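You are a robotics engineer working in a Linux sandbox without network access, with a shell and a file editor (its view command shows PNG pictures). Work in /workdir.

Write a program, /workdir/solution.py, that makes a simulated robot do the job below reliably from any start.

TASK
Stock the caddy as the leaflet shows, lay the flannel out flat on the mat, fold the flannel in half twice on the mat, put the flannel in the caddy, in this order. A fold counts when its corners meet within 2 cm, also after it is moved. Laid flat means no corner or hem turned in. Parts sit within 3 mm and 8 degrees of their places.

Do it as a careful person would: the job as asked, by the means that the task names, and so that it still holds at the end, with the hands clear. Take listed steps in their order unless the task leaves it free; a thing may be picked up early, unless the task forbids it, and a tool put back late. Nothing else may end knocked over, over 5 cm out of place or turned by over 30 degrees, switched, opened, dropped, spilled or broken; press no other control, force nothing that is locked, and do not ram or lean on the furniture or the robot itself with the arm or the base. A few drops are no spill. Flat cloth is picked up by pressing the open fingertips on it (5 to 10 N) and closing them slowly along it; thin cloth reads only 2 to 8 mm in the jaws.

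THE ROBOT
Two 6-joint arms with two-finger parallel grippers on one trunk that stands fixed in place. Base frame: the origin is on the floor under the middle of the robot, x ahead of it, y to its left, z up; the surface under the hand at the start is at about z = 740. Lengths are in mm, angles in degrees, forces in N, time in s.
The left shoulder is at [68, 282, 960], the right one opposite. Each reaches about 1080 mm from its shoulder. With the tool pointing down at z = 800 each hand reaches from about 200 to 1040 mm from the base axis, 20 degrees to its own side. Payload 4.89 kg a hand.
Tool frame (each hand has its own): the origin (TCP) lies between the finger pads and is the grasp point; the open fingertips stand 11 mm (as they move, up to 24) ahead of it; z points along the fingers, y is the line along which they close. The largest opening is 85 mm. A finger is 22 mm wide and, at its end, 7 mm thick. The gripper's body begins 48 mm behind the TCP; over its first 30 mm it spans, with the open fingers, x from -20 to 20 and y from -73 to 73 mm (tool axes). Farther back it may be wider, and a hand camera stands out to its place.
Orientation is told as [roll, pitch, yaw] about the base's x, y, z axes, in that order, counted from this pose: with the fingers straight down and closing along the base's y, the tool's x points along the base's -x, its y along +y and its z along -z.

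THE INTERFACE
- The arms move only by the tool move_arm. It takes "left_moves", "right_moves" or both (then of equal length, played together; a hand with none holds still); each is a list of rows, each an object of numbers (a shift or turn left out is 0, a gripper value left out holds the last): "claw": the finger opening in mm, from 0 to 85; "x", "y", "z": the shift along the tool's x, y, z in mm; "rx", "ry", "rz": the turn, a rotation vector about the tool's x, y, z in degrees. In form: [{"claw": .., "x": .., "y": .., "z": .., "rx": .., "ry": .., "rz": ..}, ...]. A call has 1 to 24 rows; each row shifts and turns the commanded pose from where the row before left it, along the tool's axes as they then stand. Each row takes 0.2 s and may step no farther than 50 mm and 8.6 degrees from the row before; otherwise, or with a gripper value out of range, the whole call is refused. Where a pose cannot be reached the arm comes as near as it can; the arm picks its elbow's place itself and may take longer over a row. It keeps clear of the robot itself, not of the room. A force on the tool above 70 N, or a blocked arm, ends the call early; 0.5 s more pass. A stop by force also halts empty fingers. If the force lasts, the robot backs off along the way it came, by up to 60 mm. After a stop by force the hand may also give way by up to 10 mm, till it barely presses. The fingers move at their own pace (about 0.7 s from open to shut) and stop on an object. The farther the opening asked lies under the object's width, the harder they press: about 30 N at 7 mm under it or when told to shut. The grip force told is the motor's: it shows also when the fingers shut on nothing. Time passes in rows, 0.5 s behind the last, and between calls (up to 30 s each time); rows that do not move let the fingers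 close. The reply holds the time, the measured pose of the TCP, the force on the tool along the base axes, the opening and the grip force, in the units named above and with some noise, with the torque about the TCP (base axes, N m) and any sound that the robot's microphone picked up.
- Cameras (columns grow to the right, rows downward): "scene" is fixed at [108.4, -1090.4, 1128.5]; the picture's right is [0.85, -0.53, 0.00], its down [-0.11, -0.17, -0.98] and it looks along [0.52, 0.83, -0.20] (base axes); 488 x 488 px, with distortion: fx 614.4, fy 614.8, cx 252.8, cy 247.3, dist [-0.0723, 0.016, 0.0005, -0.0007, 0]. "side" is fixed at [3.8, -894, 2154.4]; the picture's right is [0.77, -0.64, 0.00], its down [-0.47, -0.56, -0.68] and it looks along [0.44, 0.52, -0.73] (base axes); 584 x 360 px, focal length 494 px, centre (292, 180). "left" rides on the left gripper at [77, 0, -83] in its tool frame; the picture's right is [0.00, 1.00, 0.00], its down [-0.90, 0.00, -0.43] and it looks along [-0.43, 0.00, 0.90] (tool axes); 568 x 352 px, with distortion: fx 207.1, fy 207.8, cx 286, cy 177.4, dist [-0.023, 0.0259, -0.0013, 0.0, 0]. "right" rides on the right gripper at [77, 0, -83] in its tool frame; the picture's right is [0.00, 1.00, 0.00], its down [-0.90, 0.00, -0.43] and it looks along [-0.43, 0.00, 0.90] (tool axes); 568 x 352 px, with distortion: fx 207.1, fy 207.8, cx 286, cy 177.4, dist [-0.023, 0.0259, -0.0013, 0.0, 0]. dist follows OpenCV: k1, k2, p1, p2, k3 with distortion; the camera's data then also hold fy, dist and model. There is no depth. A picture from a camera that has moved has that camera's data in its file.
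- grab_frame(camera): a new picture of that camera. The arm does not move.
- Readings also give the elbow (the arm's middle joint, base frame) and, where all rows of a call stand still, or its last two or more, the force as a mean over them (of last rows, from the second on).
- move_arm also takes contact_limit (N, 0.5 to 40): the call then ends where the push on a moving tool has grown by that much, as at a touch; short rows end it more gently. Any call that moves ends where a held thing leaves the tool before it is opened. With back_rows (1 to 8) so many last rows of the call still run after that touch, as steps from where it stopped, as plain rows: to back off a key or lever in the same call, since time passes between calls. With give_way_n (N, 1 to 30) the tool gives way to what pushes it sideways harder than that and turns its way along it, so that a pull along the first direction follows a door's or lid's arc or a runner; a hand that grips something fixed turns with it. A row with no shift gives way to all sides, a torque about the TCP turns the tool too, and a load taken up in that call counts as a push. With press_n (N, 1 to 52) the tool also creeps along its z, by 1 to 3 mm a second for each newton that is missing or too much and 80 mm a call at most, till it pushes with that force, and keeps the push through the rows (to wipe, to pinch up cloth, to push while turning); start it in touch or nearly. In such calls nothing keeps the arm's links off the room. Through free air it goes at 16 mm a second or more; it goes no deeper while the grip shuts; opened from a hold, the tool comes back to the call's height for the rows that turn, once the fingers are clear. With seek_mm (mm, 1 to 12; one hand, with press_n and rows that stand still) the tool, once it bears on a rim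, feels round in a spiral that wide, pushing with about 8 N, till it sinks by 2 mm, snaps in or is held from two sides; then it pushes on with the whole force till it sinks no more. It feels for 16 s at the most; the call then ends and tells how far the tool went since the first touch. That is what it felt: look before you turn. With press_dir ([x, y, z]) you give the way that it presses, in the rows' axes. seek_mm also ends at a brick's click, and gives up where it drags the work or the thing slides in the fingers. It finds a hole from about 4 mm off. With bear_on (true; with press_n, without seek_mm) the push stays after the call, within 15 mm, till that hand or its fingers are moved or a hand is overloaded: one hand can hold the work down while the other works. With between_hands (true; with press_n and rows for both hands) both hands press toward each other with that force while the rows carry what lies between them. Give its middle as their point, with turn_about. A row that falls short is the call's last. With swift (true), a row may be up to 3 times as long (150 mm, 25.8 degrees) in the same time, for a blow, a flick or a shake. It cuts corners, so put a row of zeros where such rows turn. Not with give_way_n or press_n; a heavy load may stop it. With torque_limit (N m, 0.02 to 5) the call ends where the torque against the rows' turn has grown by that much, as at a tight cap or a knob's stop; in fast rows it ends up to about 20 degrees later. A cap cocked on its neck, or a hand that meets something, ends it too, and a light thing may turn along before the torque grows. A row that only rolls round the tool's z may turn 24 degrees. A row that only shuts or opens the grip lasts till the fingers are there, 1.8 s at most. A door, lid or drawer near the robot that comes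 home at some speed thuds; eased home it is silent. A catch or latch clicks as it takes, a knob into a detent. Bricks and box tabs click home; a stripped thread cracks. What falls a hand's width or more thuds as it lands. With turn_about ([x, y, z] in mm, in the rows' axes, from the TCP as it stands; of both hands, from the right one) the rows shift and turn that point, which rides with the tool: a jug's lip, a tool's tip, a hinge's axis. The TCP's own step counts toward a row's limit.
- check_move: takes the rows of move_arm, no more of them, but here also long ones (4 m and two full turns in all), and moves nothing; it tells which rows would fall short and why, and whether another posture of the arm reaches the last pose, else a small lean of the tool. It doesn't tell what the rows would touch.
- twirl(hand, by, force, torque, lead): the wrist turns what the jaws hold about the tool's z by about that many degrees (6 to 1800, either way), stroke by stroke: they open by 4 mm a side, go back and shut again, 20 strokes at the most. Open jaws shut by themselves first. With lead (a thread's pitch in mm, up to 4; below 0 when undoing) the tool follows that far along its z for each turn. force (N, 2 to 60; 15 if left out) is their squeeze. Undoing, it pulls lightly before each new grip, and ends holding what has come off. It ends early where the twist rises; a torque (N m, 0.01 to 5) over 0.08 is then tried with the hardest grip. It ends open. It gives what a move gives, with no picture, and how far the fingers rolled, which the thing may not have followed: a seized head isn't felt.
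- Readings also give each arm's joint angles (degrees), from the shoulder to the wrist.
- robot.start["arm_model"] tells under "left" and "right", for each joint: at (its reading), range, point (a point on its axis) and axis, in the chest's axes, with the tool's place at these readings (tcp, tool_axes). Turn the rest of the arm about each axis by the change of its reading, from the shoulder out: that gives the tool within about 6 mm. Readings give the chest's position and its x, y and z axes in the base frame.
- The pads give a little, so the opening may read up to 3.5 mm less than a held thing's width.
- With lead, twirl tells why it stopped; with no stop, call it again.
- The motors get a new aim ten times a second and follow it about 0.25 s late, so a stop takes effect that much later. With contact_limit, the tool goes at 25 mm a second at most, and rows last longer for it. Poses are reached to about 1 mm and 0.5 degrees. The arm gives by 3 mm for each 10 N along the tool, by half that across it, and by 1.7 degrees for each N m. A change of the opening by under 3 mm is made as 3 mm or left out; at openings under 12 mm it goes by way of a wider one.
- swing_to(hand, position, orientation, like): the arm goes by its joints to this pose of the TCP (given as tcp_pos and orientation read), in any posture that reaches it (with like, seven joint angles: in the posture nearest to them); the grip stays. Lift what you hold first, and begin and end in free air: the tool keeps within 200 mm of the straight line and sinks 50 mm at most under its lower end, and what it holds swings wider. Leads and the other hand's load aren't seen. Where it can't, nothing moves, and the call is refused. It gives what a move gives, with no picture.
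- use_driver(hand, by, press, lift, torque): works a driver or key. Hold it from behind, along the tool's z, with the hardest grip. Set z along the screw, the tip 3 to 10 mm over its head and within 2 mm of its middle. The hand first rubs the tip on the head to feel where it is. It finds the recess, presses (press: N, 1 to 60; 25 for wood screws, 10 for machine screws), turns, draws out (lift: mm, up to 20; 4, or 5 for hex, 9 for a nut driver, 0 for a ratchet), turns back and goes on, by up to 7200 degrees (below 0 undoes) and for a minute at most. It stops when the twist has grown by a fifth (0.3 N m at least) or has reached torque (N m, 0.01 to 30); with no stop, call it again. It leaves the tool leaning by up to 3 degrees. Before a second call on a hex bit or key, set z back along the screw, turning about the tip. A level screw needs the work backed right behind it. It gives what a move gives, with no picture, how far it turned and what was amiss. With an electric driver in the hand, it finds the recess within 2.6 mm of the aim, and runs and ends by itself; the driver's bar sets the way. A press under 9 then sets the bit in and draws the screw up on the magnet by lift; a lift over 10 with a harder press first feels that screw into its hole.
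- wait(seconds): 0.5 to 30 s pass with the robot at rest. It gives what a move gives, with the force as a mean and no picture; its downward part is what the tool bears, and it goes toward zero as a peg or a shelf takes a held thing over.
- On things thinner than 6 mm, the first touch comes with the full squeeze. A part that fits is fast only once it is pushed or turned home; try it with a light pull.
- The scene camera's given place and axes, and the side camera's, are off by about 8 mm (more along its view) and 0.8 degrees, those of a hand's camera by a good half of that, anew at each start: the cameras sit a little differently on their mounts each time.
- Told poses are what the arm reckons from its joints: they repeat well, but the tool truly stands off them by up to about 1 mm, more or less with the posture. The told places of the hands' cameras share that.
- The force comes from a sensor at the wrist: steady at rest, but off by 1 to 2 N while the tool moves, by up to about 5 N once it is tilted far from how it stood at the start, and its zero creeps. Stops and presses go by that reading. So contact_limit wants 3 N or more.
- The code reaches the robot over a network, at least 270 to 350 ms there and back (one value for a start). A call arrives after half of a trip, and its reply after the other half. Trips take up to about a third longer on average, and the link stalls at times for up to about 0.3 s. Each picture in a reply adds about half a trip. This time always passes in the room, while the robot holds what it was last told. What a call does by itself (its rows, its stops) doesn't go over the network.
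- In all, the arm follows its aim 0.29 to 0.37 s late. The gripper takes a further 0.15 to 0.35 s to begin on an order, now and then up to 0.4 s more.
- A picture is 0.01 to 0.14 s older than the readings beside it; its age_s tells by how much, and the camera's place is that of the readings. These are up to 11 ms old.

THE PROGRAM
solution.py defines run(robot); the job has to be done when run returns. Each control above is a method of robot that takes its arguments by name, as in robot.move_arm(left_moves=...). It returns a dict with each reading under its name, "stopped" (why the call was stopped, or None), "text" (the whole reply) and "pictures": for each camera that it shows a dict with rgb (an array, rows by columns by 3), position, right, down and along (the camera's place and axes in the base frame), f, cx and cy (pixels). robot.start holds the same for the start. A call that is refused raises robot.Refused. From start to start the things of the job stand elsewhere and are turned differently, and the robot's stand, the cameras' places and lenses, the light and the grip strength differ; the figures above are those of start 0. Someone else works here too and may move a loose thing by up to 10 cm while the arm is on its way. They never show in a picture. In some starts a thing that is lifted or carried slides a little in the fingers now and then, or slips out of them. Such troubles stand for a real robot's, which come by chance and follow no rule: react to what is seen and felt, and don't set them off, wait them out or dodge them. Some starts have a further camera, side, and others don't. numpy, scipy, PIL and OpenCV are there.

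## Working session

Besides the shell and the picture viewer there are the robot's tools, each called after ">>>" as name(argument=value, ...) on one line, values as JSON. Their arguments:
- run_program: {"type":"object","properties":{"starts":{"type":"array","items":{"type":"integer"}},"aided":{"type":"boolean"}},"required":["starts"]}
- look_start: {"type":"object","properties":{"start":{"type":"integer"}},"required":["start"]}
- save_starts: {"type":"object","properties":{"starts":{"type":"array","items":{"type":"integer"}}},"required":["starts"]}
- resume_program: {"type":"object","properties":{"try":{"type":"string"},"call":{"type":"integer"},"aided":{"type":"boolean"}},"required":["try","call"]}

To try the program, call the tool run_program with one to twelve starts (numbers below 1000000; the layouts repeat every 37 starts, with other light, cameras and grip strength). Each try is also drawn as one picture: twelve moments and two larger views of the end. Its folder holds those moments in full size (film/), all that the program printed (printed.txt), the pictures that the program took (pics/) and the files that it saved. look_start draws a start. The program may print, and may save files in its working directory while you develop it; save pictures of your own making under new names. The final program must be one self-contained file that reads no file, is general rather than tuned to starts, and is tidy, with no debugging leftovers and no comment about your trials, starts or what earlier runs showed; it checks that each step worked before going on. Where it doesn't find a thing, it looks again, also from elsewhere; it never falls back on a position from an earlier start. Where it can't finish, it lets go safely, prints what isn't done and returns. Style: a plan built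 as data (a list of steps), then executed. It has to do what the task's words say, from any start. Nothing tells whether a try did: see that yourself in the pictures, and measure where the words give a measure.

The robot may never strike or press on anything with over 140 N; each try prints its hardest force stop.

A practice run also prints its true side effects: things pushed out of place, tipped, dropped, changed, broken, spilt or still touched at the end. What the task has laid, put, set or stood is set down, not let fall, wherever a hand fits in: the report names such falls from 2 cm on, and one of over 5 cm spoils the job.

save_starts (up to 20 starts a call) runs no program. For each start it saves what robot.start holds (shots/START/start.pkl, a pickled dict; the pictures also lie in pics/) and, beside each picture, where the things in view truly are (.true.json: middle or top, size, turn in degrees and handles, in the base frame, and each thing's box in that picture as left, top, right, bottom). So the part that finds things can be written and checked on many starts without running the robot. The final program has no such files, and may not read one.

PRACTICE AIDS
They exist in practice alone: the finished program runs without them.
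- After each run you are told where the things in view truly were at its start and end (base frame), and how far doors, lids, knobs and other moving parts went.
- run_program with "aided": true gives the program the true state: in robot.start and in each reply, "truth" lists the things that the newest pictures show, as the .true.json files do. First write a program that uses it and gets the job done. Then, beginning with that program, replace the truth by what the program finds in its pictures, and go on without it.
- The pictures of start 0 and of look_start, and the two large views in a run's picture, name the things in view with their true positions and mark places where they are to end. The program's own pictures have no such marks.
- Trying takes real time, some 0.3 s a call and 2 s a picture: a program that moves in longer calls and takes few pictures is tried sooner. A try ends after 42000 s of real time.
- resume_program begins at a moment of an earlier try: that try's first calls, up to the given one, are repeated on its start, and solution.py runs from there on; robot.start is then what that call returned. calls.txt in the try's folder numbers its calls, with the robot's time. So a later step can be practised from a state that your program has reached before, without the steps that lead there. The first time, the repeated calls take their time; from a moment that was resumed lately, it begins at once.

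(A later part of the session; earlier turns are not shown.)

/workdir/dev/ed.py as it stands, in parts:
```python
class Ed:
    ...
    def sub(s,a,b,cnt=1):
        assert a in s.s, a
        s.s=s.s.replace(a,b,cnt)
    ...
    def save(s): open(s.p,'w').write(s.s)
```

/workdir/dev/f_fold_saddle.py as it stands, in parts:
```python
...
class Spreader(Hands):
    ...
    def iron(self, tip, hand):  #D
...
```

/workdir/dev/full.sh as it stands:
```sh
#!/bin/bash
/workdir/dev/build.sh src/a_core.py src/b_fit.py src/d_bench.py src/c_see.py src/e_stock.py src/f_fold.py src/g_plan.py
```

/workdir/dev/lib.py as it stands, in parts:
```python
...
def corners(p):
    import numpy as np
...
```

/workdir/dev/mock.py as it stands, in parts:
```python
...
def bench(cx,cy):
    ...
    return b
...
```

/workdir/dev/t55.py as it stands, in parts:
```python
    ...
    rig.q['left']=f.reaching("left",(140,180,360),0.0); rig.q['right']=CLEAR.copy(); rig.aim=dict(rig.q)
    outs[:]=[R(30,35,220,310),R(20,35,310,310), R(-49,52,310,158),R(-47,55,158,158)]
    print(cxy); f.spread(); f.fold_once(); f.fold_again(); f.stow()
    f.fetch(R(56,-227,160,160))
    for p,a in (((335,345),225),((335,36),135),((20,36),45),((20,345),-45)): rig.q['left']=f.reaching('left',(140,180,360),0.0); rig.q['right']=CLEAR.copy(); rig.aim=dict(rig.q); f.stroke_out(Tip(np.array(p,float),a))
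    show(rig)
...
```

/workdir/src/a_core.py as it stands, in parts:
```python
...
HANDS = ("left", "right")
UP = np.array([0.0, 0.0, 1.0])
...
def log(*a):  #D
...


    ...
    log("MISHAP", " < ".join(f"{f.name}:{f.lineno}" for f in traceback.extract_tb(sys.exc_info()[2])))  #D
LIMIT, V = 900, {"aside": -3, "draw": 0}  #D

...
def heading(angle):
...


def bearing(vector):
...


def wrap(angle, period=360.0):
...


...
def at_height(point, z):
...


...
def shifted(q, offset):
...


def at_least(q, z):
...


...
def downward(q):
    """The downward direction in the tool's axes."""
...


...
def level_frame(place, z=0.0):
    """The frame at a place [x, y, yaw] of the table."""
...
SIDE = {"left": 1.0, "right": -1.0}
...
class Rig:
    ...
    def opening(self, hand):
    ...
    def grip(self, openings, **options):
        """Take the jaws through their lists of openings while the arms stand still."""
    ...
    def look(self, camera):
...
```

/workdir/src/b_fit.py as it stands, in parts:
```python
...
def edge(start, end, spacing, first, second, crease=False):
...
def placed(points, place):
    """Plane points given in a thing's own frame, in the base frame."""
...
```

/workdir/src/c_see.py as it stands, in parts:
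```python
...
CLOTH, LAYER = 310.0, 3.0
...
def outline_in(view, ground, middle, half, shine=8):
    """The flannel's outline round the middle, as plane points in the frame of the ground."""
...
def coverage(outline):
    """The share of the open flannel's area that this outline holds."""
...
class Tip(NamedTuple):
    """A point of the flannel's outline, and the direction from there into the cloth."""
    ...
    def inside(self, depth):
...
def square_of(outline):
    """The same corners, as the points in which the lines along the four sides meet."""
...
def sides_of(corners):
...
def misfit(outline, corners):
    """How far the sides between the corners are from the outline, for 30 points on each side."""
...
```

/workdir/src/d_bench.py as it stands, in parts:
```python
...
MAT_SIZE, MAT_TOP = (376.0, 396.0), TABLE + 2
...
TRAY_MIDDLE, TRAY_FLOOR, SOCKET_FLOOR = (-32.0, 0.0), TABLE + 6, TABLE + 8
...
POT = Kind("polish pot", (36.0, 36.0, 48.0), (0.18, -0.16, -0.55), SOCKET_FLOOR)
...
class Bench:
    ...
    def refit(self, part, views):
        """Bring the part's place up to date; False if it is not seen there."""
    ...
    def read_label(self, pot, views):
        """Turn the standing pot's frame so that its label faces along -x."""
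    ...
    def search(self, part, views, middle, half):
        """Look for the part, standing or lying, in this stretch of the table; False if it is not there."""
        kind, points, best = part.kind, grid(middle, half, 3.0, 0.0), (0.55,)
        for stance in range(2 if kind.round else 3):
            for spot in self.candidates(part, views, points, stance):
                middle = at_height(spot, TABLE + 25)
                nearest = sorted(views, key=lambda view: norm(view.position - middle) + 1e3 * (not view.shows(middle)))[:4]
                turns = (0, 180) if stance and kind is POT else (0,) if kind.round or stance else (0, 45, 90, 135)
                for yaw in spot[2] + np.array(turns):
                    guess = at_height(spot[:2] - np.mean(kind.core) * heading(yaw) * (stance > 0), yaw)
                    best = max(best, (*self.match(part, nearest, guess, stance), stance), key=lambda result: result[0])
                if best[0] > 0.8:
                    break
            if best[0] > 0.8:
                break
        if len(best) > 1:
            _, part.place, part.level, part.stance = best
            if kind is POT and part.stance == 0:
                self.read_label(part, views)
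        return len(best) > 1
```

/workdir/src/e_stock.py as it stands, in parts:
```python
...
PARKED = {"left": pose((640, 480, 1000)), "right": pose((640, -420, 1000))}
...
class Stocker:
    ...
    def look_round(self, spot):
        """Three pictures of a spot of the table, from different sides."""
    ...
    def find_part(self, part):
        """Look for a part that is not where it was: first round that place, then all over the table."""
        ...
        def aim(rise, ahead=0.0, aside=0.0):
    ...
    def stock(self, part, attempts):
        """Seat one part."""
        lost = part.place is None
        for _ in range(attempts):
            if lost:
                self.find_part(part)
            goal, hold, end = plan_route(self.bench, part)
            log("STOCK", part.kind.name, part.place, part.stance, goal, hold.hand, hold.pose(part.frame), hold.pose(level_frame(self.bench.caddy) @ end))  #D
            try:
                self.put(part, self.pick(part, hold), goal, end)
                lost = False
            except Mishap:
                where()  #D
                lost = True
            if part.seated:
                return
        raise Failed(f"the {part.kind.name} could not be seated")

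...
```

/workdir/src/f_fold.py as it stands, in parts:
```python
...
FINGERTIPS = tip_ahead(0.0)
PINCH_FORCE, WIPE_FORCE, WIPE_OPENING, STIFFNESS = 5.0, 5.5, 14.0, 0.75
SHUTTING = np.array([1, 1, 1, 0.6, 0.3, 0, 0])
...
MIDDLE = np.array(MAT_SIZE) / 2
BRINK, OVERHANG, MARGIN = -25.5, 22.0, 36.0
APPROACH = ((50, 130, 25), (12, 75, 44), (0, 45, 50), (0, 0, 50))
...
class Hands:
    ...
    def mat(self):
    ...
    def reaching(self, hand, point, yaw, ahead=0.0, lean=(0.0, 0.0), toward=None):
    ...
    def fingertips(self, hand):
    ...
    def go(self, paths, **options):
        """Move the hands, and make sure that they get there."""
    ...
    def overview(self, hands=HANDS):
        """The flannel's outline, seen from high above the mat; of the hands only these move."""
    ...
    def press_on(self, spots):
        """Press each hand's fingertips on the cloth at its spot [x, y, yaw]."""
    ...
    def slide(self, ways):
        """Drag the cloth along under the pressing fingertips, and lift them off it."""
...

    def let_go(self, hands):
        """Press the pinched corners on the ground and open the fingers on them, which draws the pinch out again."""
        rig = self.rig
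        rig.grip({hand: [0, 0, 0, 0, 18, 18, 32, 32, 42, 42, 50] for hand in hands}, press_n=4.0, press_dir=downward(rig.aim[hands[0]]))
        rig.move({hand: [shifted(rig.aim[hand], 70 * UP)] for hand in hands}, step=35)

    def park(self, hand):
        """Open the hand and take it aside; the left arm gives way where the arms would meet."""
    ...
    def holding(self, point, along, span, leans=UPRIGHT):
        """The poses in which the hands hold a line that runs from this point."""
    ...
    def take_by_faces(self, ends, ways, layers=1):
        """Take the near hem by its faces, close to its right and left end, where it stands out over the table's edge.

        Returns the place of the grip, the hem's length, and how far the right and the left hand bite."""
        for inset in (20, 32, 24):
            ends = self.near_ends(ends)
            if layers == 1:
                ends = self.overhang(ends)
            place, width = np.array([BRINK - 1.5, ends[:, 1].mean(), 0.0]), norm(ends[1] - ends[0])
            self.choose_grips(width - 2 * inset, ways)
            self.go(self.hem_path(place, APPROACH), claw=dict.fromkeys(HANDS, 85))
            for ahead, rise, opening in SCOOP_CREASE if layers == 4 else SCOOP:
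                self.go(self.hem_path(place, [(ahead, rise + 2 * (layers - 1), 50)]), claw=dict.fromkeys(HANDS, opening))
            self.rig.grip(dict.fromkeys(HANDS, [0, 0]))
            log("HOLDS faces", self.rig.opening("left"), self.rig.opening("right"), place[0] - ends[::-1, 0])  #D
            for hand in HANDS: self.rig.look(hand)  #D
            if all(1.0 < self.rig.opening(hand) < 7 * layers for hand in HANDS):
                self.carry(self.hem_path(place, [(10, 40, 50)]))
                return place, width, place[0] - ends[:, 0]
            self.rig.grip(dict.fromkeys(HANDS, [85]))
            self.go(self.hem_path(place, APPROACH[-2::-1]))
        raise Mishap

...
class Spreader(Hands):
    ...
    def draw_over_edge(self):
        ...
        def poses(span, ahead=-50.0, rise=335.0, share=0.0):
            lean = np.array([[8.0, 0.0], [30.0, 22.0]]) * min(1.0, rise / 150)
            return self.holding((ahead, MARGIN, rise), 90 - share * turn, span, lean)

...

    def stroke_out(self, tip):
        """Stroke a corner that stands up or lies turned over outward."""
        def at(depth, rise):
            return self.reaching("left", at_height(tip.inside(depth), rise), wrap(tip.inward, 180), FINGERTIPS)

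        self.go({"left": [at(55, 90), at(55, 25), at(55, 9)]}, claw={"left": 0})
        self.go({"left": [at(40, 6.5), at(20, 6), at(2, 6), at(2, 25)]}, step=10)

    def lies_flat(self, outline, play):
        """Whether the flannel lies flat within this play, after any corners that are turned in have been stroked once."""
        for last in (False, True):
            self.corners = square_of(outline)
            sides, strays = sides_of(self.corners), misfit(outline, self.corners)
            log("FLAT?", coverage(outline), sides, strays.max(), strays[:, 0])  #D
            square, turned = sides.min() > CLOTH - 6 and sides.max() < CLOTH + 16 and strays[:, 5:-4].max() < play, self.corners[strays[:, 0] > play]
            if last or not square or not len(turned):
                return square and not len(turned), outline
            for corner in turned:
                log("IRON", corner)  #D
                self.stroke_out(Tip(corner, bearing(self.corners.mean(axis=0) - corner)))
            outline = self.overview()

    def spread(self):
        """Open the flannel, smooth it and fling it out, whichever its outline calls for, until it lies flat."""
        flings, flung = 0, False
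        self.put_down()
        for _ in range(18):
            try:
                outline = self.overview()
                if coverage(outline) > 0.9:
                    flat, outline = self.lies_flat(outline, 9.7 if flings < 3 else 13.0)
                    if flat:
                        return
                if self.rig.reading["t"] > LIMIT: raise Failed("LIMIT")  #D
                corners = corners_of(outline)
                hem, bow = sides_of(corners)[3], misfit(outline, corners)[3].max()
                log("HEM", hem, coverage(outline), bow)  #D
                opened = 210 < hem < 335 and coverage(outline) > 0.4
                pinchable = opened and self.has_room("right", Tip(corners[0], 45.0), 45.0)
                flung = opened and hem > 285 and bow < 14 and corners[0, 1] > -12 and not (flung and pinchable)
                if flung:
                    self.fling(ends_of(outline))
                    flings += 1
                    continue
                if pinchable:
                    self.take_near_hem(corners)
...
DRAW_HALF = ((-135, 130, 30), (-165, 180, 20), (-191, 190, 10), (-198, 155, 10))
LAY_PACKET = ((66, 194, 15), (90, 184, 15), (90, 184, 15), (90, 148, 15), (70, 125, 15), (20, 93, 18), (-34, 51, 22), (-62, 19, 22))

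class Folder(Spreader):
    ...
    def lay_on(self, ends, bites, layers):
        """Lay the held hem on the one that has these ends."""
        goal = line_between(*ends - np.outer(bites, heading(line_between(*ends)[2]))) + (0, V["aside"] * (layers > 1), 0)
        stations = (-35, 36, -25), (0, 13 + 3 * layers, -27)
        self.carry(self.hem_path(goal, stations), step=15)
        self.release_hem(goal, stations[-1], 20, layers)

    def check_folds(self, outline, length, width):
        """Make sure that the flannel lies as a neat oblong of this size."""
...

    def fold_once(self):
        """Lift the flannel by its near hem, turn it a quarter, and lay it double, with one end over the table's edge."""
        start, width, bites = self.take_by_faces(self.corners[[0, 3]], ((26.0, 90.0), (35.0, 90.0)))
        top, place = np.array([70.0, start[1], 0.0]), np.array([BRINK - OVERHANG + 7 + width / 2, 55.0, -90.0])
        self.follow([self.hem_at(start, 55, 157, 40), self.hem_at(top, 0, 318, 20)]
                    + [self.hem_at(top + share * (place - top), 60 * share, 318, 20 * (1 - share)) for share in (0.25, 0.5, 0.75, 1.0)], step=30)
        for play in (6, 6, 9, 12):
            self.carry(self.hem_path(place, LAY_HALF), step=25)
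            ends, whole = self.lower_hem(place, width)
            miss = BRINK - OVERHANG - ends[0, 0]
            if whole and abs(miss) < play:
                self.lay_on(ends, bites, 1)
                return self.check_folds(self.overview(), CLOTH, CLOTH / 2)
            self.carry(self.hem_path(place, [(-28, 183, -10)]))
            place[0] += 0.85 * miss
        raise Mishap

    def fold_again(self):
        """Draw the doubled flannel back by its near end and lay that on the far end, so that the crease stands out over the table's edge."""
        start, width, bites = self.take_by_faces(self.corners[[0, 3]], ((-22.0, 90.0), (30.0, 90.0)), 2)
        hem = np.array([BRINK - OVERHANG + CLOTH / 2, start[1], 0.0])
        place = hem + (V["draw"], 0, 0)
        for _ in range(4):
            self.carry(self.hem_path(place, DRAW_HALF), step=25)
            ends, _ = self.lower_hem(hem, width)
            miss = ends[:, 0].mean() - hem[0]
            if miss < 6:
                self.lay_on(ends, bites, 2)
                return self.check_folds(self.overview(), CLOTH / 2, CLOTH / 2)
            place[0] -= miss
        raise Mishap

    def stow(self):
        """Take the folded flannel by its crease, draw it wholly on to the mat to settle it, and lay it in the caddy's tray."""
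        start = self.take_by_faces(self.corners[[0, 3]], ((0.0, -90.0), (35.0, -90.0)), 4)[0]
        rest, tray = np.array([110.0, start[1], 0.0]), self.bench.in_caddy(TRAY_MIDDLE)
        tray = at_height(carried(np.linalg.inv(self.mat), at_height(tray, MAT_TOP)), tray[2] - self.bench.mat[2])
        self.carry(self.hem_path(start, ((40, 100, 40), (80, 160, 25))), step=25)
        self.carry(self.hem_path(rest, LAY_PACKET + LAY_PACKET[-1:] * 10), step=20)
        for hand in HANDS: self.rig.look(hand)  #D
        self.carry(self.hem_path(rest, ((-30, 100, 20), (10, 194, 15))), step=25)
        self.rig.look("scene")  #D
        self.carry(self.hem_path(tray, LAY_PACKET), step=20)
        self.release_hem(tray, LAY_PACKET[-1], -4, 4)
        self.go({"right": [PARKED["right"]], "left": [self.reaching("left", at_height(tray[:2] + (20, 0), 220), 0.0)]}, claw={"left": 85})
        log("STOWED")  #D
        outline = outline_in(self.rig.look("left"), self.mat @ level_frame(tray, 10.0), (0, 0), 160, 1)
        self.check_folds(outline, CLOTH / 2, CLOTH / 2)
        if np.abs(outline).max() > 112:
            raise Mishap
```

```bash
cd /workdir; cp src/f_fold.py dev/f_fold_v13.txt; for s in 2 7 21; do awk '/^   t /{w+=$4; t=$2} /^STEP (lay|fold|put|take)/{printf "%s t%d w%d; ", $2, t, w/60}' runs/050_start$s/log.txt; echo; done
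python - <<'E'
import sys; sys.path.insert(0,'dev')
from ed import Ed
print(open('dev/ed.py').read())
e=Ed('src/f_fold.py')
e.sub('PINCH_FORCE, WIPE_FORCE, WIPE_OPENING, STIFFNESS = 5.0, 5.5, 14.0, 0.75','PINCH_FORCE, WIPE_FORCE, IRON_FORCE, WIPE_OPENING, STIFFNESS = 5.0, 5.5, 8.0, 14.0, 0.75')
e.sub('''    def let_go(self, hands):''','''    def iron(self, hand, tip, level=0.0, turned=0.0):
        """Press the crease out of a corner with the shut fingertips.

        A corner that is turned under by so much is unrolled inward and drawn back; below zero, it is turned over and unrolled outward."""
        rig, depth = self.rig, 10 + abs(turned)

        def at(inward, rise):
            return self.reaching(hand, at_height(tip.inside(depth + inward), level + rise), wrap(tip.inward, 180), FINGERTIPS)

        above, below = (-6, 6) if turned > 0 else (10, 0)
        self.go({hand: [at_least(rig.aim[hand], 850), at(above, 80), at(above, 32)]}, claw={hand: 0})
        self.go({hand: [at(below, 7)]}, step=12)
        rig.grip({hand: [0] * 4}, press_n=IRON_FORCE, press_dir=downward(rig.aim[hand]))
        if turned:
            start, inward = rig.aim[hand], self.mat[:3, :2] @ heading(tip.inward)
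            ways = (2 * turned + 8, -4) if turned > 0 else (2 * turned,)
            self.go({hand: [shifted(start, way * inward) for way in ways]}, step=8, press_n=WIPE_FORCE, press_dir=downward(start))
        self.go({hand: [shifted(rig.aim[hand], 50 * UP)]}, step=25)

    def let_go(self, hands):''')
e.sub('if all(1.0 < self.rig.opening(hand) < 7 * layers for hand in HANDS):','if all(1.0 < self.rig.opening(hand) < 8 + 4 * layers for hand in HANDS):')
a=e.s.index('    def stroke_out(self, tip):'); b=e.s.index('    def spread(self):')
e.s=e.s[:a]+'''    def lies_flat(self, outline, play):
        """Iron the corners of a flannel that lies square; tells whether it then lies flat within this play, and its outline."""
        creased = np.ones(4, bool)
        for way, least in ((1, 6.0), (1, 8.0), (-1, 8.0), (0, play)):
            self.corners = square_of(outline)
            sides, strays = sides_of(self.corners), misfit(outline, self.corners)
            log("FLAT?", coverage(outline), sides, strays[:, 5:-4].max(), strays[:, 0])  #D
            square, turned = sides.min() > CLOTH - 6 and sides.max() < CLOTH + 16 and strays[:, 5:-4].max() < play, strays[:, 0] > least
            if not (square and way and (creased | turned).any()):
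                return square and not turned.any(), outline
            self.park("right")
            for k in np.flatnonzero(creased | turned):
                log("IRON", k, way * turned[k] * strays[k, 0])  #D
                self.iron("left", Tip(self.corners[k], bearing(self.corners.mean(axis=0) - self.corners[k])), 0.0, way * turned[k] * strays[k, 0])
            creased, outline = turned, self.overview()

'''+e.s[b:]
e.sub('opened = 210 < hem < 335','opened = 265 < hem < 335')
e.sub('return self.holding((ahead, MARGIN, rise), 90 - share * turn, span, lean)','return self.holding((ahead, MARGIN + 12, rise), 90 - share * turn, span, lean)')
e.sub(' + (0, V["aside"] * (layers > 1), 0)',' - (0, LAYER * (layers - 1), 0)')
e.sub('''        hem = np.array([BRINK - OVERHANG + CLOTH / 2, start[1], 0.0])
        place = hem + (V["draw"], 0, 0)
''','''        hem = np.array([BRINK - CREASE_OVERHANG + CLOTH / 2, start[1], 0.0])
        place = hem.copy()
''')
e.sub('BRINK, OVERHANG, MARGIN = -25.5, 22.0, 36.0','BRINK, OVERHANG, CREASE_OVERHANG, MARGIN = -25.5, 22.0, 25.0, 36.0')
e.sub('''                return self.check_folds(self.overview(), CLOTH / 2, CLOTH / 2)
''','''                self.check_folds(self.overview(), CLOTH / 2, CLOTH / 2)
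                self.iron("left", Tip(self.corners[1], 135.0), 2 * LAYER)
                self.rig.look("left")  #D
                return
''')
e.sub('''    def fold_once(self):
        """Lift the flannel by its near hem, turn it a quarter, and lay it double, with one end over the table's edge."""
        start, width, bites = self.take_by_faces(self.corners[[0, 3]], ((26.0, 90.0), (35.0, 90.0)))
''','''    def draw_near(self):
        """Drag the flat flannel by its near corners to the table's edge, so that they do not turn under; returns where they are."""
        ends = dict(zip(HANDS[::-1], self.corners[[0, 3]]))
        self.press_on({hand: (max(x + 16, 4), y - SIDE[hand] * 16, -45 * SIDE[hand]) for hand, (x, y) in ends.items()})
        self.slide({hand: (-10 - max(x + 16, 4), SIDE[hand]) for hand, (x, _) in ends.items()})
        return np.array([(BRINK, y) for _, y in ends.values()])

    def fold_once(self):
        """Lift the flannel by its near hem, turn it a quarter, and lay it double, with one end over the table's edge."""
        start, width, bites = self.take_by_faces(self.draw_near(), ((26.0, 90.0), (35.0, 90.0)))
''')
e.sub('(-34, 51, 22), (-62, 19, 22))','(-34, 51, 22), (-60, 19, 22))')
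a=e.s.index('''        self.go({"right": [PARKED["right"]], "left": [self.reaching("left", at_height(tray[:2] + (20, 0), 220), 0.0)]}''')
e.s=e.s[:a]+'''        self.check_tray(tray)
        self.iron("right", Tip(placed(self.corners[1], tray), 135.0), TRAY_FLOOR - MAT_TOP + 2 * LAYER)
        self.check_tray(tray)

    def check_tray(self, tray):
        """Make sure that the flannel lies as a neat square within the walls of the tray."""
        goals = {"left": PARKED["left"], "right": self.reaching("right", at_height(tray[:2] + (40, 0), 200), 0.0)}
        self.go({hand: [at_least(self.rig.aim[hand], 880), goals[hand]] for hand in HANDS}, claw={"right": 85})
        log("STOWED")  #D
        outline = outline_in(self.rig.look("right"), self.mat @ level_frame(tray, 10.0), (0, 0), 160, 1)
        self.check_folds(outline, CLOTH / 2, CLOTH / 2)
        if np.abs(outline).max() > 112:
            raise Mishap
'''
e.save()
e=Ed('src/a_core.py'); e.sub('LIMIT, V = 900, {"aside": -3, "draw": 0}  #D','LIMIT = 1000  #D'); e.save()
e=Ed('src/d_bench.py')
e.sub('''            if kind is POT and part.stance == 0:
                self.read_label(part, views)
''','')
e.save()
e=Ed('src/e_stock.py')
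e.sub('''                self.find_part(part)
            goal, hold, end''','''                self.find_part(part)
            if part.kind is POT and part.stance == 0:
                views = self.look_round(part.place)
                self.bench.refit(part, views)
                self.bench.read_label(part, views)
            goal, hold, end''')
e.save()
E
grep -n "def placed" -A4 src/b_fit.py; sed -i 's/f.stroke_out(Tip(np.array(p,float),a))/f.iron("left",Tip(np.array(p,float),a),0,10)/; s/outs\[:\]=\[R(30,35,220,310),R(20,35,310,310), /outs[:]=[R(30,35,220,310),R(20,35,310,310),R(20,35,310,310), /' dev/t55.py; dev/full.sh; cd dev; python t55.py 2>&1 | cut -c1-200 | tail -60
```

```text
lay t257 w6; fold t729 w48; fold t791 w54; put t849 w58; take t908 w65; 
lay t241 w6; fold t460 w26; fold t523 w31; put t587 w36; take t645 w43; 
lay t231 w5; fold t499 w29; fold t564 w35; put t621 w38; take t680 w44; 
class Ed:
    def __init__(s,p): s.p='/workdir/'+p; s.s=open(s.p).read()
    def sub(s,a,b,cnt=1):
        assert a in s.s, a
        s.s=s.s.replace(a,b,cnt)
    def between(s,start,end,new):
        i=s.s.index(start); j=s.s.index(end,i)
        s.s=s.s[:i]+new+s.s[j:]
    def save(s): open(s.p,'w').write(s.s)

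43:def placed(points, place):
44-    """Plane points given in a thing's own frame, in the base frame."""
45-    return place[:2] + np.asarray(points, float) @ np.array([heading(place[2]), heading(place[2] + 90)])
46-
47-
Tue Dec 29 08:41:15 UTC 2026
(813, -40)
   release_hem<stow gap 38 spare 221 roll 94 reg 0.83 lean 40 rows 8 caddy 7 low 12 bend 174 body 493
   t 328
(813, 60)
   iron<lies_flat<spread gap 450 spare 2 roll 68 reg 1.00 lean 2 rows 88 caddy 32 low 6 bend 137 body 464
   release_hem<stow gap 38 spare 274 roll 104 reg 0.87 lean 40 rows 8 caddy 7 low 12 bend 175 body 526
   t 331
(763, -140)
   release_hem<stow gap 38 spare 196 roll 82 reg 0.80 lean 40 rows 8 caddy 7 low 12 bend 173 body 415
   iron gap 33 spare 1 roll 66 reg 1.00 lean 5 rows 111 caddy 38 low 6 bend 141 body 454
   t 327
(763, 60)
   take_by_faces<fold_again gap 68 spare 16 roll 62 reg 0.69 lean 56 rows 28 caddy 44 low 1 bend 228 body 207
   take_by_faces<stow gap 38 spare 20 roll 126 reg 0.96 lean 58 rows 32 caddy 57 low 2 bend 248 body 206
   release_hem<stow gap 38 spare 281 roll 105 reg 0.88 lean 40 rows 8 caddy 7 low 12 bend 181 body 481
   t 331
(813, -90)
   release_hem<stow gap 38 spare 191 roll 89 reg 0.82 lean 40 rows 8 caddy 7 low 12 bend 172 body 477
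   t 327
(763, -40)
   release_hem<stow gap 38 spare 244 roll 94 reg 0.84 lean 40 rows 8 caddy 7 low 12 bend 179 body 444
   t 327
```

>>> run_program(starts=[1,2,3,4,6,7,10,11,14,19,24,25], aided=true)

```text
start 1: the program ran to its end; ended at 760 s after 376 calls; force stops 0; side effects: none; picture: runs/052_start1/film.png
truly, at the start (base frame, mm): red compound stick middle [997.0, -211.0, 771.0], turned 40.0 degrees; green compound stick middle [843.0, -218.0, 771.0], turned 55.0 degrees; white compound stick middle [751.0, -326.0, 771.0], turned 105.0 degrees; felt drum middle [999.0, -302.0, 754.0], turned 20.0 degrees; felt drum middle [736.0, -191.0, 754.0], turned 3.0 degrees; polish pot middle [859.0, -400.0, 764.0], turned 156.0 degrees; flannel middle [847.0, 331.0, 765.0], its own corners [[851.0, 435.0, 763.0], [825.0, 343.0, 743.0], [818.0, 210.0, 743.0], [904.0, 341.0, 743.0]], 18% lying open; mat top [833.0, 305.0, 742.0], turned -90.0 degrees; caddy top [781.0, -40.0, 746.0], turned -90.0 degrees
truly, at the end (base frame, mm): red compound stick middle [930.0, 55.0, 779.0], turned 90.0 degrees; green compound stick middle [930.0, 19.0, 779.0], turned 90.0 degrees; white compound stick middle [931.0, -18.0, 779.0], turned 90.0 degrees; felt drum middle [931.0, -87.0, 782.0], turned 90.0 degrees; felt drum middle [931.0, -53.0, 782.0], turned 23.0 degrees; polish pot middle [932.0, -129.0, 772.0], turned -88.0 degrees; flannel middle [812.0, 295.0, 746.0], its own corners [[664.0, 136.0, 766.0], [657.0, 443.0, 743.0], [951.0, 429.0, 753.0], [957.0, 134.0, 743.0]], 90% lying open; mat top [833.0, 305.0, 742.0], turned -90.0 degrees; caddy top [781.0, -40.0, 746.0], turned -90.0 degrees
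Stopped: the flannel would not lie flat. Not done: lay the flannel out flat; fold the flannel in half; fold the flannel in half again; see where the caddy stands; put the flannel in the caddy.

start 2: the program ran to its end; ended at 1070 s after 494 calls; force stops 11, the hardest at 70 N; side effects: none; picture: runs/052_start2/film.png
truly, at the start (base frame, mm): red compound stick middle [1005.0, -307.0, 771.0], turned -59.0 degrees; green compound stick middle [734.0, -372.0, 771.0], turned 17.0 degrees; white compound stick middle [723.0, -256.0, 771.0], turned 129.0 degrees; felt drum middle [756.0, -195.0, 754.0], turned 131.0 degrees; felt drum middle [864.0, -253.0, 754.0], turned -73.0 degrees; polish pot middle [860.0, -198.0, 764.0], turned 66.0 degrees; flannel middle [741.0, 347.0, 764.0], its own corners [[810.0, 418.0, 760.0], [731.0, 365.0, 743.0], [647.0, 274.0, 743.0], [788.0, 316.0, 743.0]], 18% lying open; mat top [783.0, 305.0, 742.0], turned -90.0 degrees; caddy top [731.0, -40.0, 746.0], turned -90.0 degrees
truly, at the end (base frame, mm): red compound stick middle [881.0, 54.0, 779.0], turned -90.0 degrees; green compound stick middle [881.0, 18.0, 779.0], turned -90.0 degrees; white compound stick middle [881.0, -19.0, 779.0], turned 90.0 degrees; felt drum middle [881.0, -54.0, 782.0], turned 161.0 degrees; felt drum middle [880.0, -88.0, 782.0], turned 47.0 degrees; polish pot middle [881.0, -130.0, 772.0], turned -94.0 degrees; flannel middle [671.0, 303.0, 743.0], its own corners [[682.0, 462.0, 746.0], [733.0, 159.0, 746.0], [561.0, 127.0, 727.0], [560.0, 436.0, 695.0]], 68% lying open; mat top [783.0, 305.0, 742.0], turned -90.0 degrees; caddy top [731.0, -40.0, 746.0], turned -90.0 degrees
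Stopped: LIMIT. Not done: lay the flannel out flat; fold the flannel in half; fold the flannel in half again; see where the caddy stands; put the flannel in the caddy.

start 3: the program ran to its end; ended at 820 s after 417 calls; force stops 0; side effects: none; picture: runs/052_start3/film.png
truly, at the start (base frame, mm): red compound stick middle [770.0, -435.0, 771.0], turned 160.0 degrees; green compound stick middle [851.0, -343.0, 771.0], turned 53.0 degrees; white compound stick middle [952.0, -244.0, 771.0], turned 60.0 degrees; felt drum middle [963.0, -360.0, 754.0], turned 2.0 degrees; felt drum middle [755.0, -335.0, 754.0], turned 123.0 degrees; polish pot middle [648.0, -392.0, 764.0], turned 54.0 degrees; flannel middle [764.0, 173.0, 764.0], its own corners [[806.0, 266.0, 753.0], [748.0, 191.0, 743.0], [727.0, 62.0, 743.0], [804.0, 160.0, 743.0]], 18% lying open; mat top [783.0, 205.0, 742.0], turned -90.0 degrees; caddy top [731.0, -140.0, 746.0], turned -90.0 degrees; polishing caddy middle [763.0, -140.0, 764.0], turned -90.0 degrees
truly, at the end (base frame, mm): red compound stick middle [880.0, -45.0, 779.0], turned 90.0 degrees; green compound stick middle [880.0, -81.0, 779.0], turned 90.0 degrees; white compound stick middle [880.0, -117.0, 779.0], turned 89.0 degrees; felt drum middle [881.0, -187.0, 782.0], turned 71.0 degrees; felt drum middle [881.0, -153.0, 782.0], turned 52.0 degrees; polish pot middle [881.0, -229.0, 772.0], turned -94.0 degrees; flannel middle [721.0, -144.0, 750.0], its own corners [[795.0, -221.0, 748.0], [794.0, -225.0, 750.0], [792.0, -227.0, 754.0], [790.0, -217.0, 747.0]], 26% lying open; mat top [783.0, 205.0, 742.0], turned -90.0 degrees; caddy top [730.0, -139.0, 746.0], turned -90.0 degrees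; polishing caddy middle [762.0, -139.0, 764.0], turned -90.0 degrees

start 4: the program ran to its end; ended at 1046 s after 491 calls; force stops 0; side effects: none; picture: runs/052_start4/film.png
truly, at the start (base frame, mm): red compound stick middle [980.0, -183.0, 771.0], turned 144.0 degrees; green compound stick middle [863.0, -263.0, 771.0], turned 2.0 degrees; white compound stick middle [802.0, -292.0, 771.0], turned 154.0 degrees; felt drum middle [970.0, -234.0, 754.0], turned 25.0 degrees; felt drum middle [690.0, -247.0, 754.0], turned 138.0 degrees; polish pot middle [803.0, -220.0, 764.0], turned 147.0 degrees; flannel middle [836.0, 269.0, 766.0], its own corners [[852.0, 360.0, 757.0], [815.0, 272.0, 743.0], [830.0, 161.0, 743.0], [898.0, 264.0, 743.0]], 17% lying open; mat top [783.0, 305.0, 742.0], turned -90.0 degrees; caddy top [731.0, -40.0, 746.0], turned -90.0 degrees; polishing caddy middle [763.0, -40.0, 764.0], turned -90.0 degrees
truly, at the end (base frame, mm): red compound stick middle [880.0, 57.0, 779.0], turned 91.0 degrees; green compound stick middle [881.0, 22.0, 779.0], turned 90.0 degrees; white compound stick middle [881.0, -16.0, 779.0], turned 91.0 degrees; felt drum middle [882.0, -85.0, 782.0], turned 95.0 degrees; felt drum middle [881.0, -51.0, 782.0], turned -151.0 degrees; polish pot middle [882.0, -126.0, 772.0], turned -88.0 degrees; flannel middle [746.0, 277.0, 744.0], its own corners [[594.0, 438.0, 750.0], [901.0, 431.0, 754.0], [890.0, 119.0, 758.0], [602.0, 141.0, 743.0]], 97% lying open; mat top [783.0, 305.0, 742.0], turned -90.0 degrees; caddy top [731.0, -38.0, 746.0], turned -89.0 degrees
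Stopped: LIMIT. Not done: lay the flannel out flat; fold the flannel in half; fold the flannel in half again; see where the caddy stands; put the flannel in the caddy.

start 6: the program ran to its end; ended at 901 s after 433 calls; force stops 0; side effects: none; picture: runs/052_start6/film.png
truly, at the start (base frame, mm): red compound stick middle [867.0, -217.0, 771.0], turned -71.0 degrees; green compound stick middle [675.0, -168.0, 771.0], turned -54.0 degrees; white compound stick middle [928.0, -167.0, 771.0], turned 116.0 degrees; felt drum middle [931.0, -240.0, 754.0], turned 169.0 degrees; felt drum middle [990.0, -59.0, 754.0], turned 0.0 degrees; polish pot middle [747.0, -213.0, 764.0], turned 51.0 degrees; flannel middle [797.0, 307.0, 764.0], its own corners [[807.0, 415.0, 753.0], [780.0, 316.0, 743.0], [777.0, 184.0, 743.0], [844.0, 325.0, 744.0]], 18% lying open; mat top [783.0, 355.0, 742.0], turned -90.0 degrees; caddy top [731.0, 10.0, 746.0], turned -90.0 degrees
truly, at the end (base frame, mm): red compound stick middle [881.0, 104.0, 779.0], turned -90.0 degrees; green compound stick middle [880.0, 68.0, 779.0], turned 90.0 degrees; white compound stick middle [881.0, 31.0, 779.0], turned -90.0 degrees; felt drum middle [881.0, -38.0, 782.0], turned -121.0 degrees; felt drum middle [880.0, -5.0, 782.0], turned 80.0 degrees; polish pot middle [881.0, -81.0, 772.0], turned -91.0 degrees; flannel middle [720.0, 6.0, 752.0], its own corners [[789.0, -75.0, 755.0], [798.0, -54.0, 747.0], [798.0, -72.0, 747.0], [796.0, -73.0, 748.0]], 26% lying open; mat top [783.0, 355.0, 742.0], turned -90.0 degrees; caddy top [731.0, 9.0, 746.0], turned -90.0 degrees

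start 7: the program ran to its end; ended at 774 s after 390 calls; force stops 0; side effects: none; picture: runs/052_start7/film.png
truly, at the start (base frame, mm): red compound stick middle [825.0, -250.0, 771.0], turned -122.0 degrees; green compound stick middle [706.0, -152.0, 771.0], turned 104.0 degrees; white compound stick middle [848.0, -328.0, 771.0], turned -43.0 degrees; felt drum middle [769.0, -158.0, 754.0], turned 142.0 degrees; felt drum middle [638.0, -176.0, 754.0], turned 15.0 degrees; polish pot middle [916.0, -151.0, 764.0], turned -162.0 degrees; flannel middle [829.0, 336.0, 764.0], its own corners [[898.0, 402.0, 754.0], [821.0, 345.0, 743.0], [741.0, 253.0, 743.0], [875.0, 321.0, 743.0]], 17% lying open; mat top [783.0, 355.0, 742.0], turned -90.0 degrees; caddy top [731.0, 10.0, 746.0], turned -90.0 degrees; polishing caddy middle [763.0, 10.0, 764.0], turned -90.0 degrees
truly, at the end (base frame, mm): red compound stick middle [882.0, 102.0, 779.0], turned -90.0 degrees; green compound stick middle [881.0, 66.0, 779.0], turned 90.0 degrees; white compound stick middle [881.0, 31.0, 779.0], turned 90.0 degrees; felt drum middle [880.0, -40.0, 782.0], turned -148.0 degrees; felt drum middle [880.0, -6.0, 782.0], turned 85.0 degrees; polish pot middle [880.0, -81.0, 772.0], turned -91.0 degrees; flannel middle [713.0, 5.0, 751.0], its own corners [[778.0, -81.0, 757.0], [776.0, -77.0, 747.0], [775.0, -81.0, 749.0], [783.0, -73.0, 753.0]], 26% lying open; mat top [783.0, 355.0, 742.0], turned -90.0 degrees; caddy top [731.0, 9.0, 746.0], turned -90.0 degrees

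start 10: the program ran to its end; ended at 1086 s after 478 calls; force stops 0; side effects: none; picture: runs/052_start10/film.png
truly, at the start (base frame, mm): red compound stick middle [631.0, -331.0, 771.0], turned 86.0 degrees; green compound stick middle [890.0, -193.0, 771.0], turned 121.0 degrees; white compound stick middle [874.0, -315.0, 771.0], turned 121.0 degrees; felt drum middle [639.0, -286.0, 754.0], turned -7.0 degrees; felt drum middle [740.0, -253.0, 754.0], turned -66.0 degrees; polish pot middle [623.0, -213.0, 764.0], turned 167.0 degrees; flannel middle [712.0, 326.0, 766.0], its own corners [[763.0, 411.0, 743.0], [699.0, 344.0, 743.0], [661.0, 221.0, 743.0], [763.0, 305.0, 743.0]], 18% lying open; mat top [783.0, 305.0, 742.0], turned -90.0 degrees; caddy top [731.0, -40.0, 746.0], turned -90.0 degrees; polishing caddy middle [763.0, -40.0, 764.0], turned -90.0 degrees
truly, at the end (base frame, mm): red compound stick middle [880.0, 55.0, 779.0], turned 90.0 degrees; green compound stick middle [881.0, 20.0, 779.0], turned -90.0 degrees; white compound stick middle [881.0, -16.0, 779.0], turned -90.0 degrees; felt drum middle [881.0, -86.0, 782.0], turned 64.0 degrees; felt drum middle [881.0, -53.0, 782.0], turned 4.0 degrees; polish pot middle [881.0, -128.0, 772.0], turned -87.0 degrees; flannel middle [766.0, 304.0, 744.0], its own corners [[929.0, 151.0, 746.0], [626.0, 154.0, 750.0], [604.0, 453.0, 743.0], [903.0, 456.0, 751.0]], 97% lying open; mat top [783.0, 305.0, 742.0], turned -90.0 degrees; caddy top [731.0, -39.0, 746.0], turned -90.0 degrees
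Stopped: LIMIT. Not done: lay the flannel out flat; fold the flannel in half; fold the flannel in half again; see where the caddy stands; put the flannel in the caddy.

start 11: the program ran to its end; ended at 799 s after 398 calls; force stops 0; side effects: none; picture: runs/052_start11/film.png
truly, at the start (base frame, mm): red compound stick middle [872.0, -336.0, 771.0], turned 83.0 degrees; green compound stick middle [913.0, -287.0, 771.0], turned 98.0 degrees; white compound stick middle [638.0, -380.0, 771.0], turned -164.0 degrees; felt drum middle [742.0, -302.0, 754.0], turned 103.0 degrees; felt drum middle [666.0, -318.0, 754.0], turned -74.0 degrees; polish pot middle [933.0, -433.0, 764.0], turned 95.0 degrees; flannel middle [850.0, 244.0, 763.0], its own corners [[877.0, 334.0, 758.0], [824.0, 253.0, 743.0], [823.0, 131.0, 743.0], [900.0, 227.0, 743.0]], 18% lying open; mat top [783.0, 205.0, 742.0], turned -90.0 degrees; caddy top [731.0, -140.0, 746.0], turned -90.0 degrees; polishing caddy middle [763.0, -140.0, 764.0], turned -90.0 degrees
truly, at the end (base frame, mm): red compound stick middle [881.0, -45.0, 779.0], turned 90.0 degrees; green compound stick middle [880.0, -81.0, 779.0], turned -90.0 degrees; white compound stick middle [881.0, -116.0, 779.0], turned -90.0 degrees; felt drum middle [881.0, -187.0, 782.0], turned 174.0 degrees; felt drum middle [881.0, -153.0, 782.0], turned -4.0 degrees; polish pot middle [880.0, -229.0, 772.0], turned -89.0 degrees; flannel middle [725.0, -143.0, 750.0], its own corners [[794.0, -225.0, 760.0], [801.0, -218.0, 756.0], [802.0, -220.0, 748.0], [795.0, -215.0, 747.0]], 27% lying open; mat top [783.0, 205.0, 742.0], turned -90.0 degrees; caddy top [731.0, -139.0, 746.0], turned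 -90.0 degrees; polishing caddy middle [763.0, -139.0, 764.0], turned -90.0 degrees

start 14: the program ran to its end; ended at 824 s after 398 calls; force stops 0; side effects: none; picture: runs/052_start14/film.png
truly, at the start (base frame, mm): red compound stick middle [765.0, -190.0, 771.0], turned 119.0 degrees; green compound stick middle [936.0, -215.0, 771.0], turned 173.0 degrees; white compound stick middle [850.0, -142.0, 771.0], turned -179.0 degrees; felt drum middle [709.0, -111.0, 754.0], turned -52.0 degrees; felt drum middle [964.0, 49.0, 754.0], turned -66.0 degrees; polish pot middle [636.0, -166.0, 764.0], turned -57.0 degrees; flannel middle [760.0, 459.0, 763.0], its own corners [[814.0, 535.0, 763.0], [750.0, 480.0, 743.0], [666.0, 360.0, 743.0], [806.0, 437.0, 743.0]], 19% lying open; mat top [783.0, 405.0, 742.0], turned -90.0 degrees; caddy top [731.0, 60.0, 746.0], turned -90.0 degrees; polishing caddy middle [763.0, 60.0, 764.0], turned -90.0 degrees
truly, at the end (base frame, mm): red compound stick middle [881.0, 155.0, 779.0], turned -90.0 degrees; green compound stick middle [881.0, 119.0, 779.0], turned -90.0 degrees; white compound stick middle [881.0, 83.0, 779.0], turned 90.0 degrees; felt drum middle [881.0, 47.0, 782.0], turned 51.0 degrees; felt drum middle [881.0, 13.0, 782.0], turned -166.0 degrees; polish pot middle [881.0, -29.0, 772.0], turned -91.0 degrees; flannel middle [715.0, 56.0, 750.0], its own corners [[790.0, -20.0, 747.0], [784.0, -26.0, 750.0], [789.0, -26.0, 755.0], [763.0, -10.0, 747.0]], 26% lying open; mat top [783.0, 405.0, 742.0], turned -90.0 degrees; caddy top [731.0, 61.0, 746.0], turned -90.0 degrees

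start 19: the program ran to its end; ended at 1010 s after 469 calls; force stops 0; side effects: none; picture: runs/052_start19/film.png
truly, at the start (base frame, mm): red compound stick middle [840.0, -295.0, 771.0], turned 16.0 degrees; green compound stick middle [816.0, -364.0, 771.0], turned 85.0 degrees; white compound stick middle [741.0, -349.0, 771.0], turned 101.0 degrees; felt drum middle [735.0, -468.0, 754.0], turned 177.0 degrees; felt drum middle [679.0, -380.0, 754.0], turned -38.0 degrees; polish pot middle [912.0, -335.0, 764.0], turned 37.0 degrees; flannel middle [760.0, 256.0, 766.0], its own corners [[819.0, 332.0, 750.0], [747.0, 270.0, 743.0], [693.0, 157.0, 743.0], [808.0, 249.0, 751.0]], 17% lying open; mat top [783.0, 205.0, 742.0], turned -90.0 degrees; caddy top [731.0, -140.0, 746.0], turned -90.0 degrees; polishing caddy middle [763.0, -140.0, 764.0], turned -90.0 degrees
truly, at the end (base frame, mm): red compound stick middle [881.0, -45.0, 779.0], turned 90.0 degrees; green compound stick middle [881.0, -81.0, 779.0], turned 90.0 degrees; white compound stick middle [881.0, -117.0, 779.0], turned -90.0 degrees; felt drum middle [881.0, -187.0, 782.0], turned -113.0 degrees; felt drum middle [881.0, -153.0, 782.0], turned 51.0 degrees; polish pot middle [880.0, -230.0, 772.0], turned -11.0 degrees; flannel middle [678.0, 203.0, 745.0], its own corners [[673.0, 340.0, 753.0], [754.0, 79.0, 773.0], [564.0, 38.0, 749.0], [541.0, 333.0, 716.0]], 69% lying open; mat top [783.0, 205.0, 742.0], turned -90.0 degrees; caddy top [731.0, -140.0, 746.0], turned -90.0 degrees; polishing caddy middle [763.0, -140.0, 764.0], turned -90.0 degrees
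Stopped: LIMIT. Not done: lay the flannel out flat; fold the flannel in half; fold the flannel in half again; see where the caddy stands; put the flannel in the caddy.

start 24: the program ran to its end; ended at 970 s after 475 calls; force stops 0; side effects: none; picture: runs/052_start24/film.png
truly, at the start (base frame, mm): red compound stick middle [857.0, -243.0, 771.0], turned 178.0 degrees; green compound stick middle [985.0, -216.0, 771.0], turned -163.0 degrees; white compound stick middle [995.0, -71.0, 771.0], turned 4.0 degrees; felt drum middle [766.0, -332.0, 754.0], turned -168.0 degrees; felt drum middle [796.0, -154.0, 754.0], turned -103.0 degrees; polish pot middle [683.0, -181.0, 764.0], turned 125.0 degrees; flannel middle [881.0, 305.0, 766.0], its own corners [[908.0, 401.0, 755.0], [866.0, 321.0, 743.0], [844.0, 182.0, 743.0], [934.0, 304.0, 743.0]], 18% lying open; mat top [833.0, 355.0, 742.0], turned -90.0 degrees; caddy top [781.0, 10.0, 746.0], turned -90.0 degrees; polishing caddy middle [813.0, 10.0, 764.0], turned -90.0 degrees
truly, at the end (base frame, mm): red compound stick middle [934.0, 103.0, 779.0], turned 90.0 degrees; green compound stick middle [933.0, 67.0, 779.0], turned -90.0 degrees; white compound stick middle [934.0, 31.0, 779.0], turned 90.0 degrees; felt drum middle [934.0, -39.0, 782.0], turned -108.0 degrees; felt drum middle [934.0, -5.0, 782.0], turned -123.0 degrees; polish pot middle [933.0, -80.0, 772.0], turned -89.0 degrees; flannel middle [778.0, 7.0, 750.0], its own corners [[858.0, -67.0, 750.0], [853.0, -61.0, 747.0], [847.0, -78.0, 753.0], [849.0, -75.0, 751.0]], 27% lying open; mat top [833.0, 355.0, 742.0], turned -90.0 degrees; caddy top [783.0, 10.0, 746.0], turned -90.0 degrees

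start 25: the program ran to its end; ended at 740 s after 387 calls; force stops 0; side effects: none; picture: runs/052_start25/film.png
truly, at the start (base frame, mm): red compound stick middle [668.0, -259.0, 771.0], turned -123.0 degrees; green compound stick middle [859.0, -324.0, 771.0], turned -167.0 degrees; white compound stick middle [740.0, -301.0, 771.0], turned -25.0 degrees; felt drum middle [926.0, -251.0, 754.0], turned -18.0 degrees; felt drum middle [732.0, -361.0, 754.0], turned -75.0 degrees; polish pot middle [832.0, -381.0, 764.0], turned -79.0 degrees; flannel middle [837.0, 276.0, 767.0], its own corners [[888.0, 368.0, 754.0], [822.0, 297.0, 743.0], [773.0, 191.0, 745.0], [878.0, 258.0, 743.0]], 17% lying open; mat top [833.0, 255.0, 742.0], turned -90.0 degrees; caddy top [781.0, -90.0, 746.0], turned -90.0 degrees; polishing caddy middle [813.0, -90.0, 764.0], turned -90.0 degrees
truly, at the end (base frame, mm): red compound stick middle [930.0, 5.0, 779.0], turned -91.0 degrees; green compound stick middle [930.0, -30.0, 779.0], turned -90.0 degrees; white compound stick middle [930.0, -66.0, 779.0], turned 90.0 degrees; felt drum middle [929.0, -137.0, 782.0], turned 51.0 degrees; felt drum middle [930.0, -103.0, 782.0], turned -4.0 degrees; polish pot middle [930.0, -179.0, 772.0], turned -89.0 degrees; flannel middle [771.0, -93.0, 750.0], its own corners [[850.0, -169.0, 752.0], [846.0, -164.0, 749.0], [832.0, -174.0, 759.0], [848.0, -171.0, 753.0]], 27% lying open; mat top [833.0, 255.0, 742.0], turned -90.0 degrees; caddy top [780.0, -88.0, 746.0], turned -90.0 degrees
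```

```bash
cd /workdir; ls; ls -d 05*; wc -l src/*.py solution.py
```

```text
__pycache__
dev
pics
runs
shots
solution.py
src
start0
v
   343 src/a_core.py
   151 src/b_fit.py
   114 src/c_see.py
   304 src/d_bench.py
   339 src/e_stock.py
   557 src/f_fold.py
    61 src/g_plan.py
  1869 solution.py
  3738 totalls: cannot access '05*': No such file or directory
```

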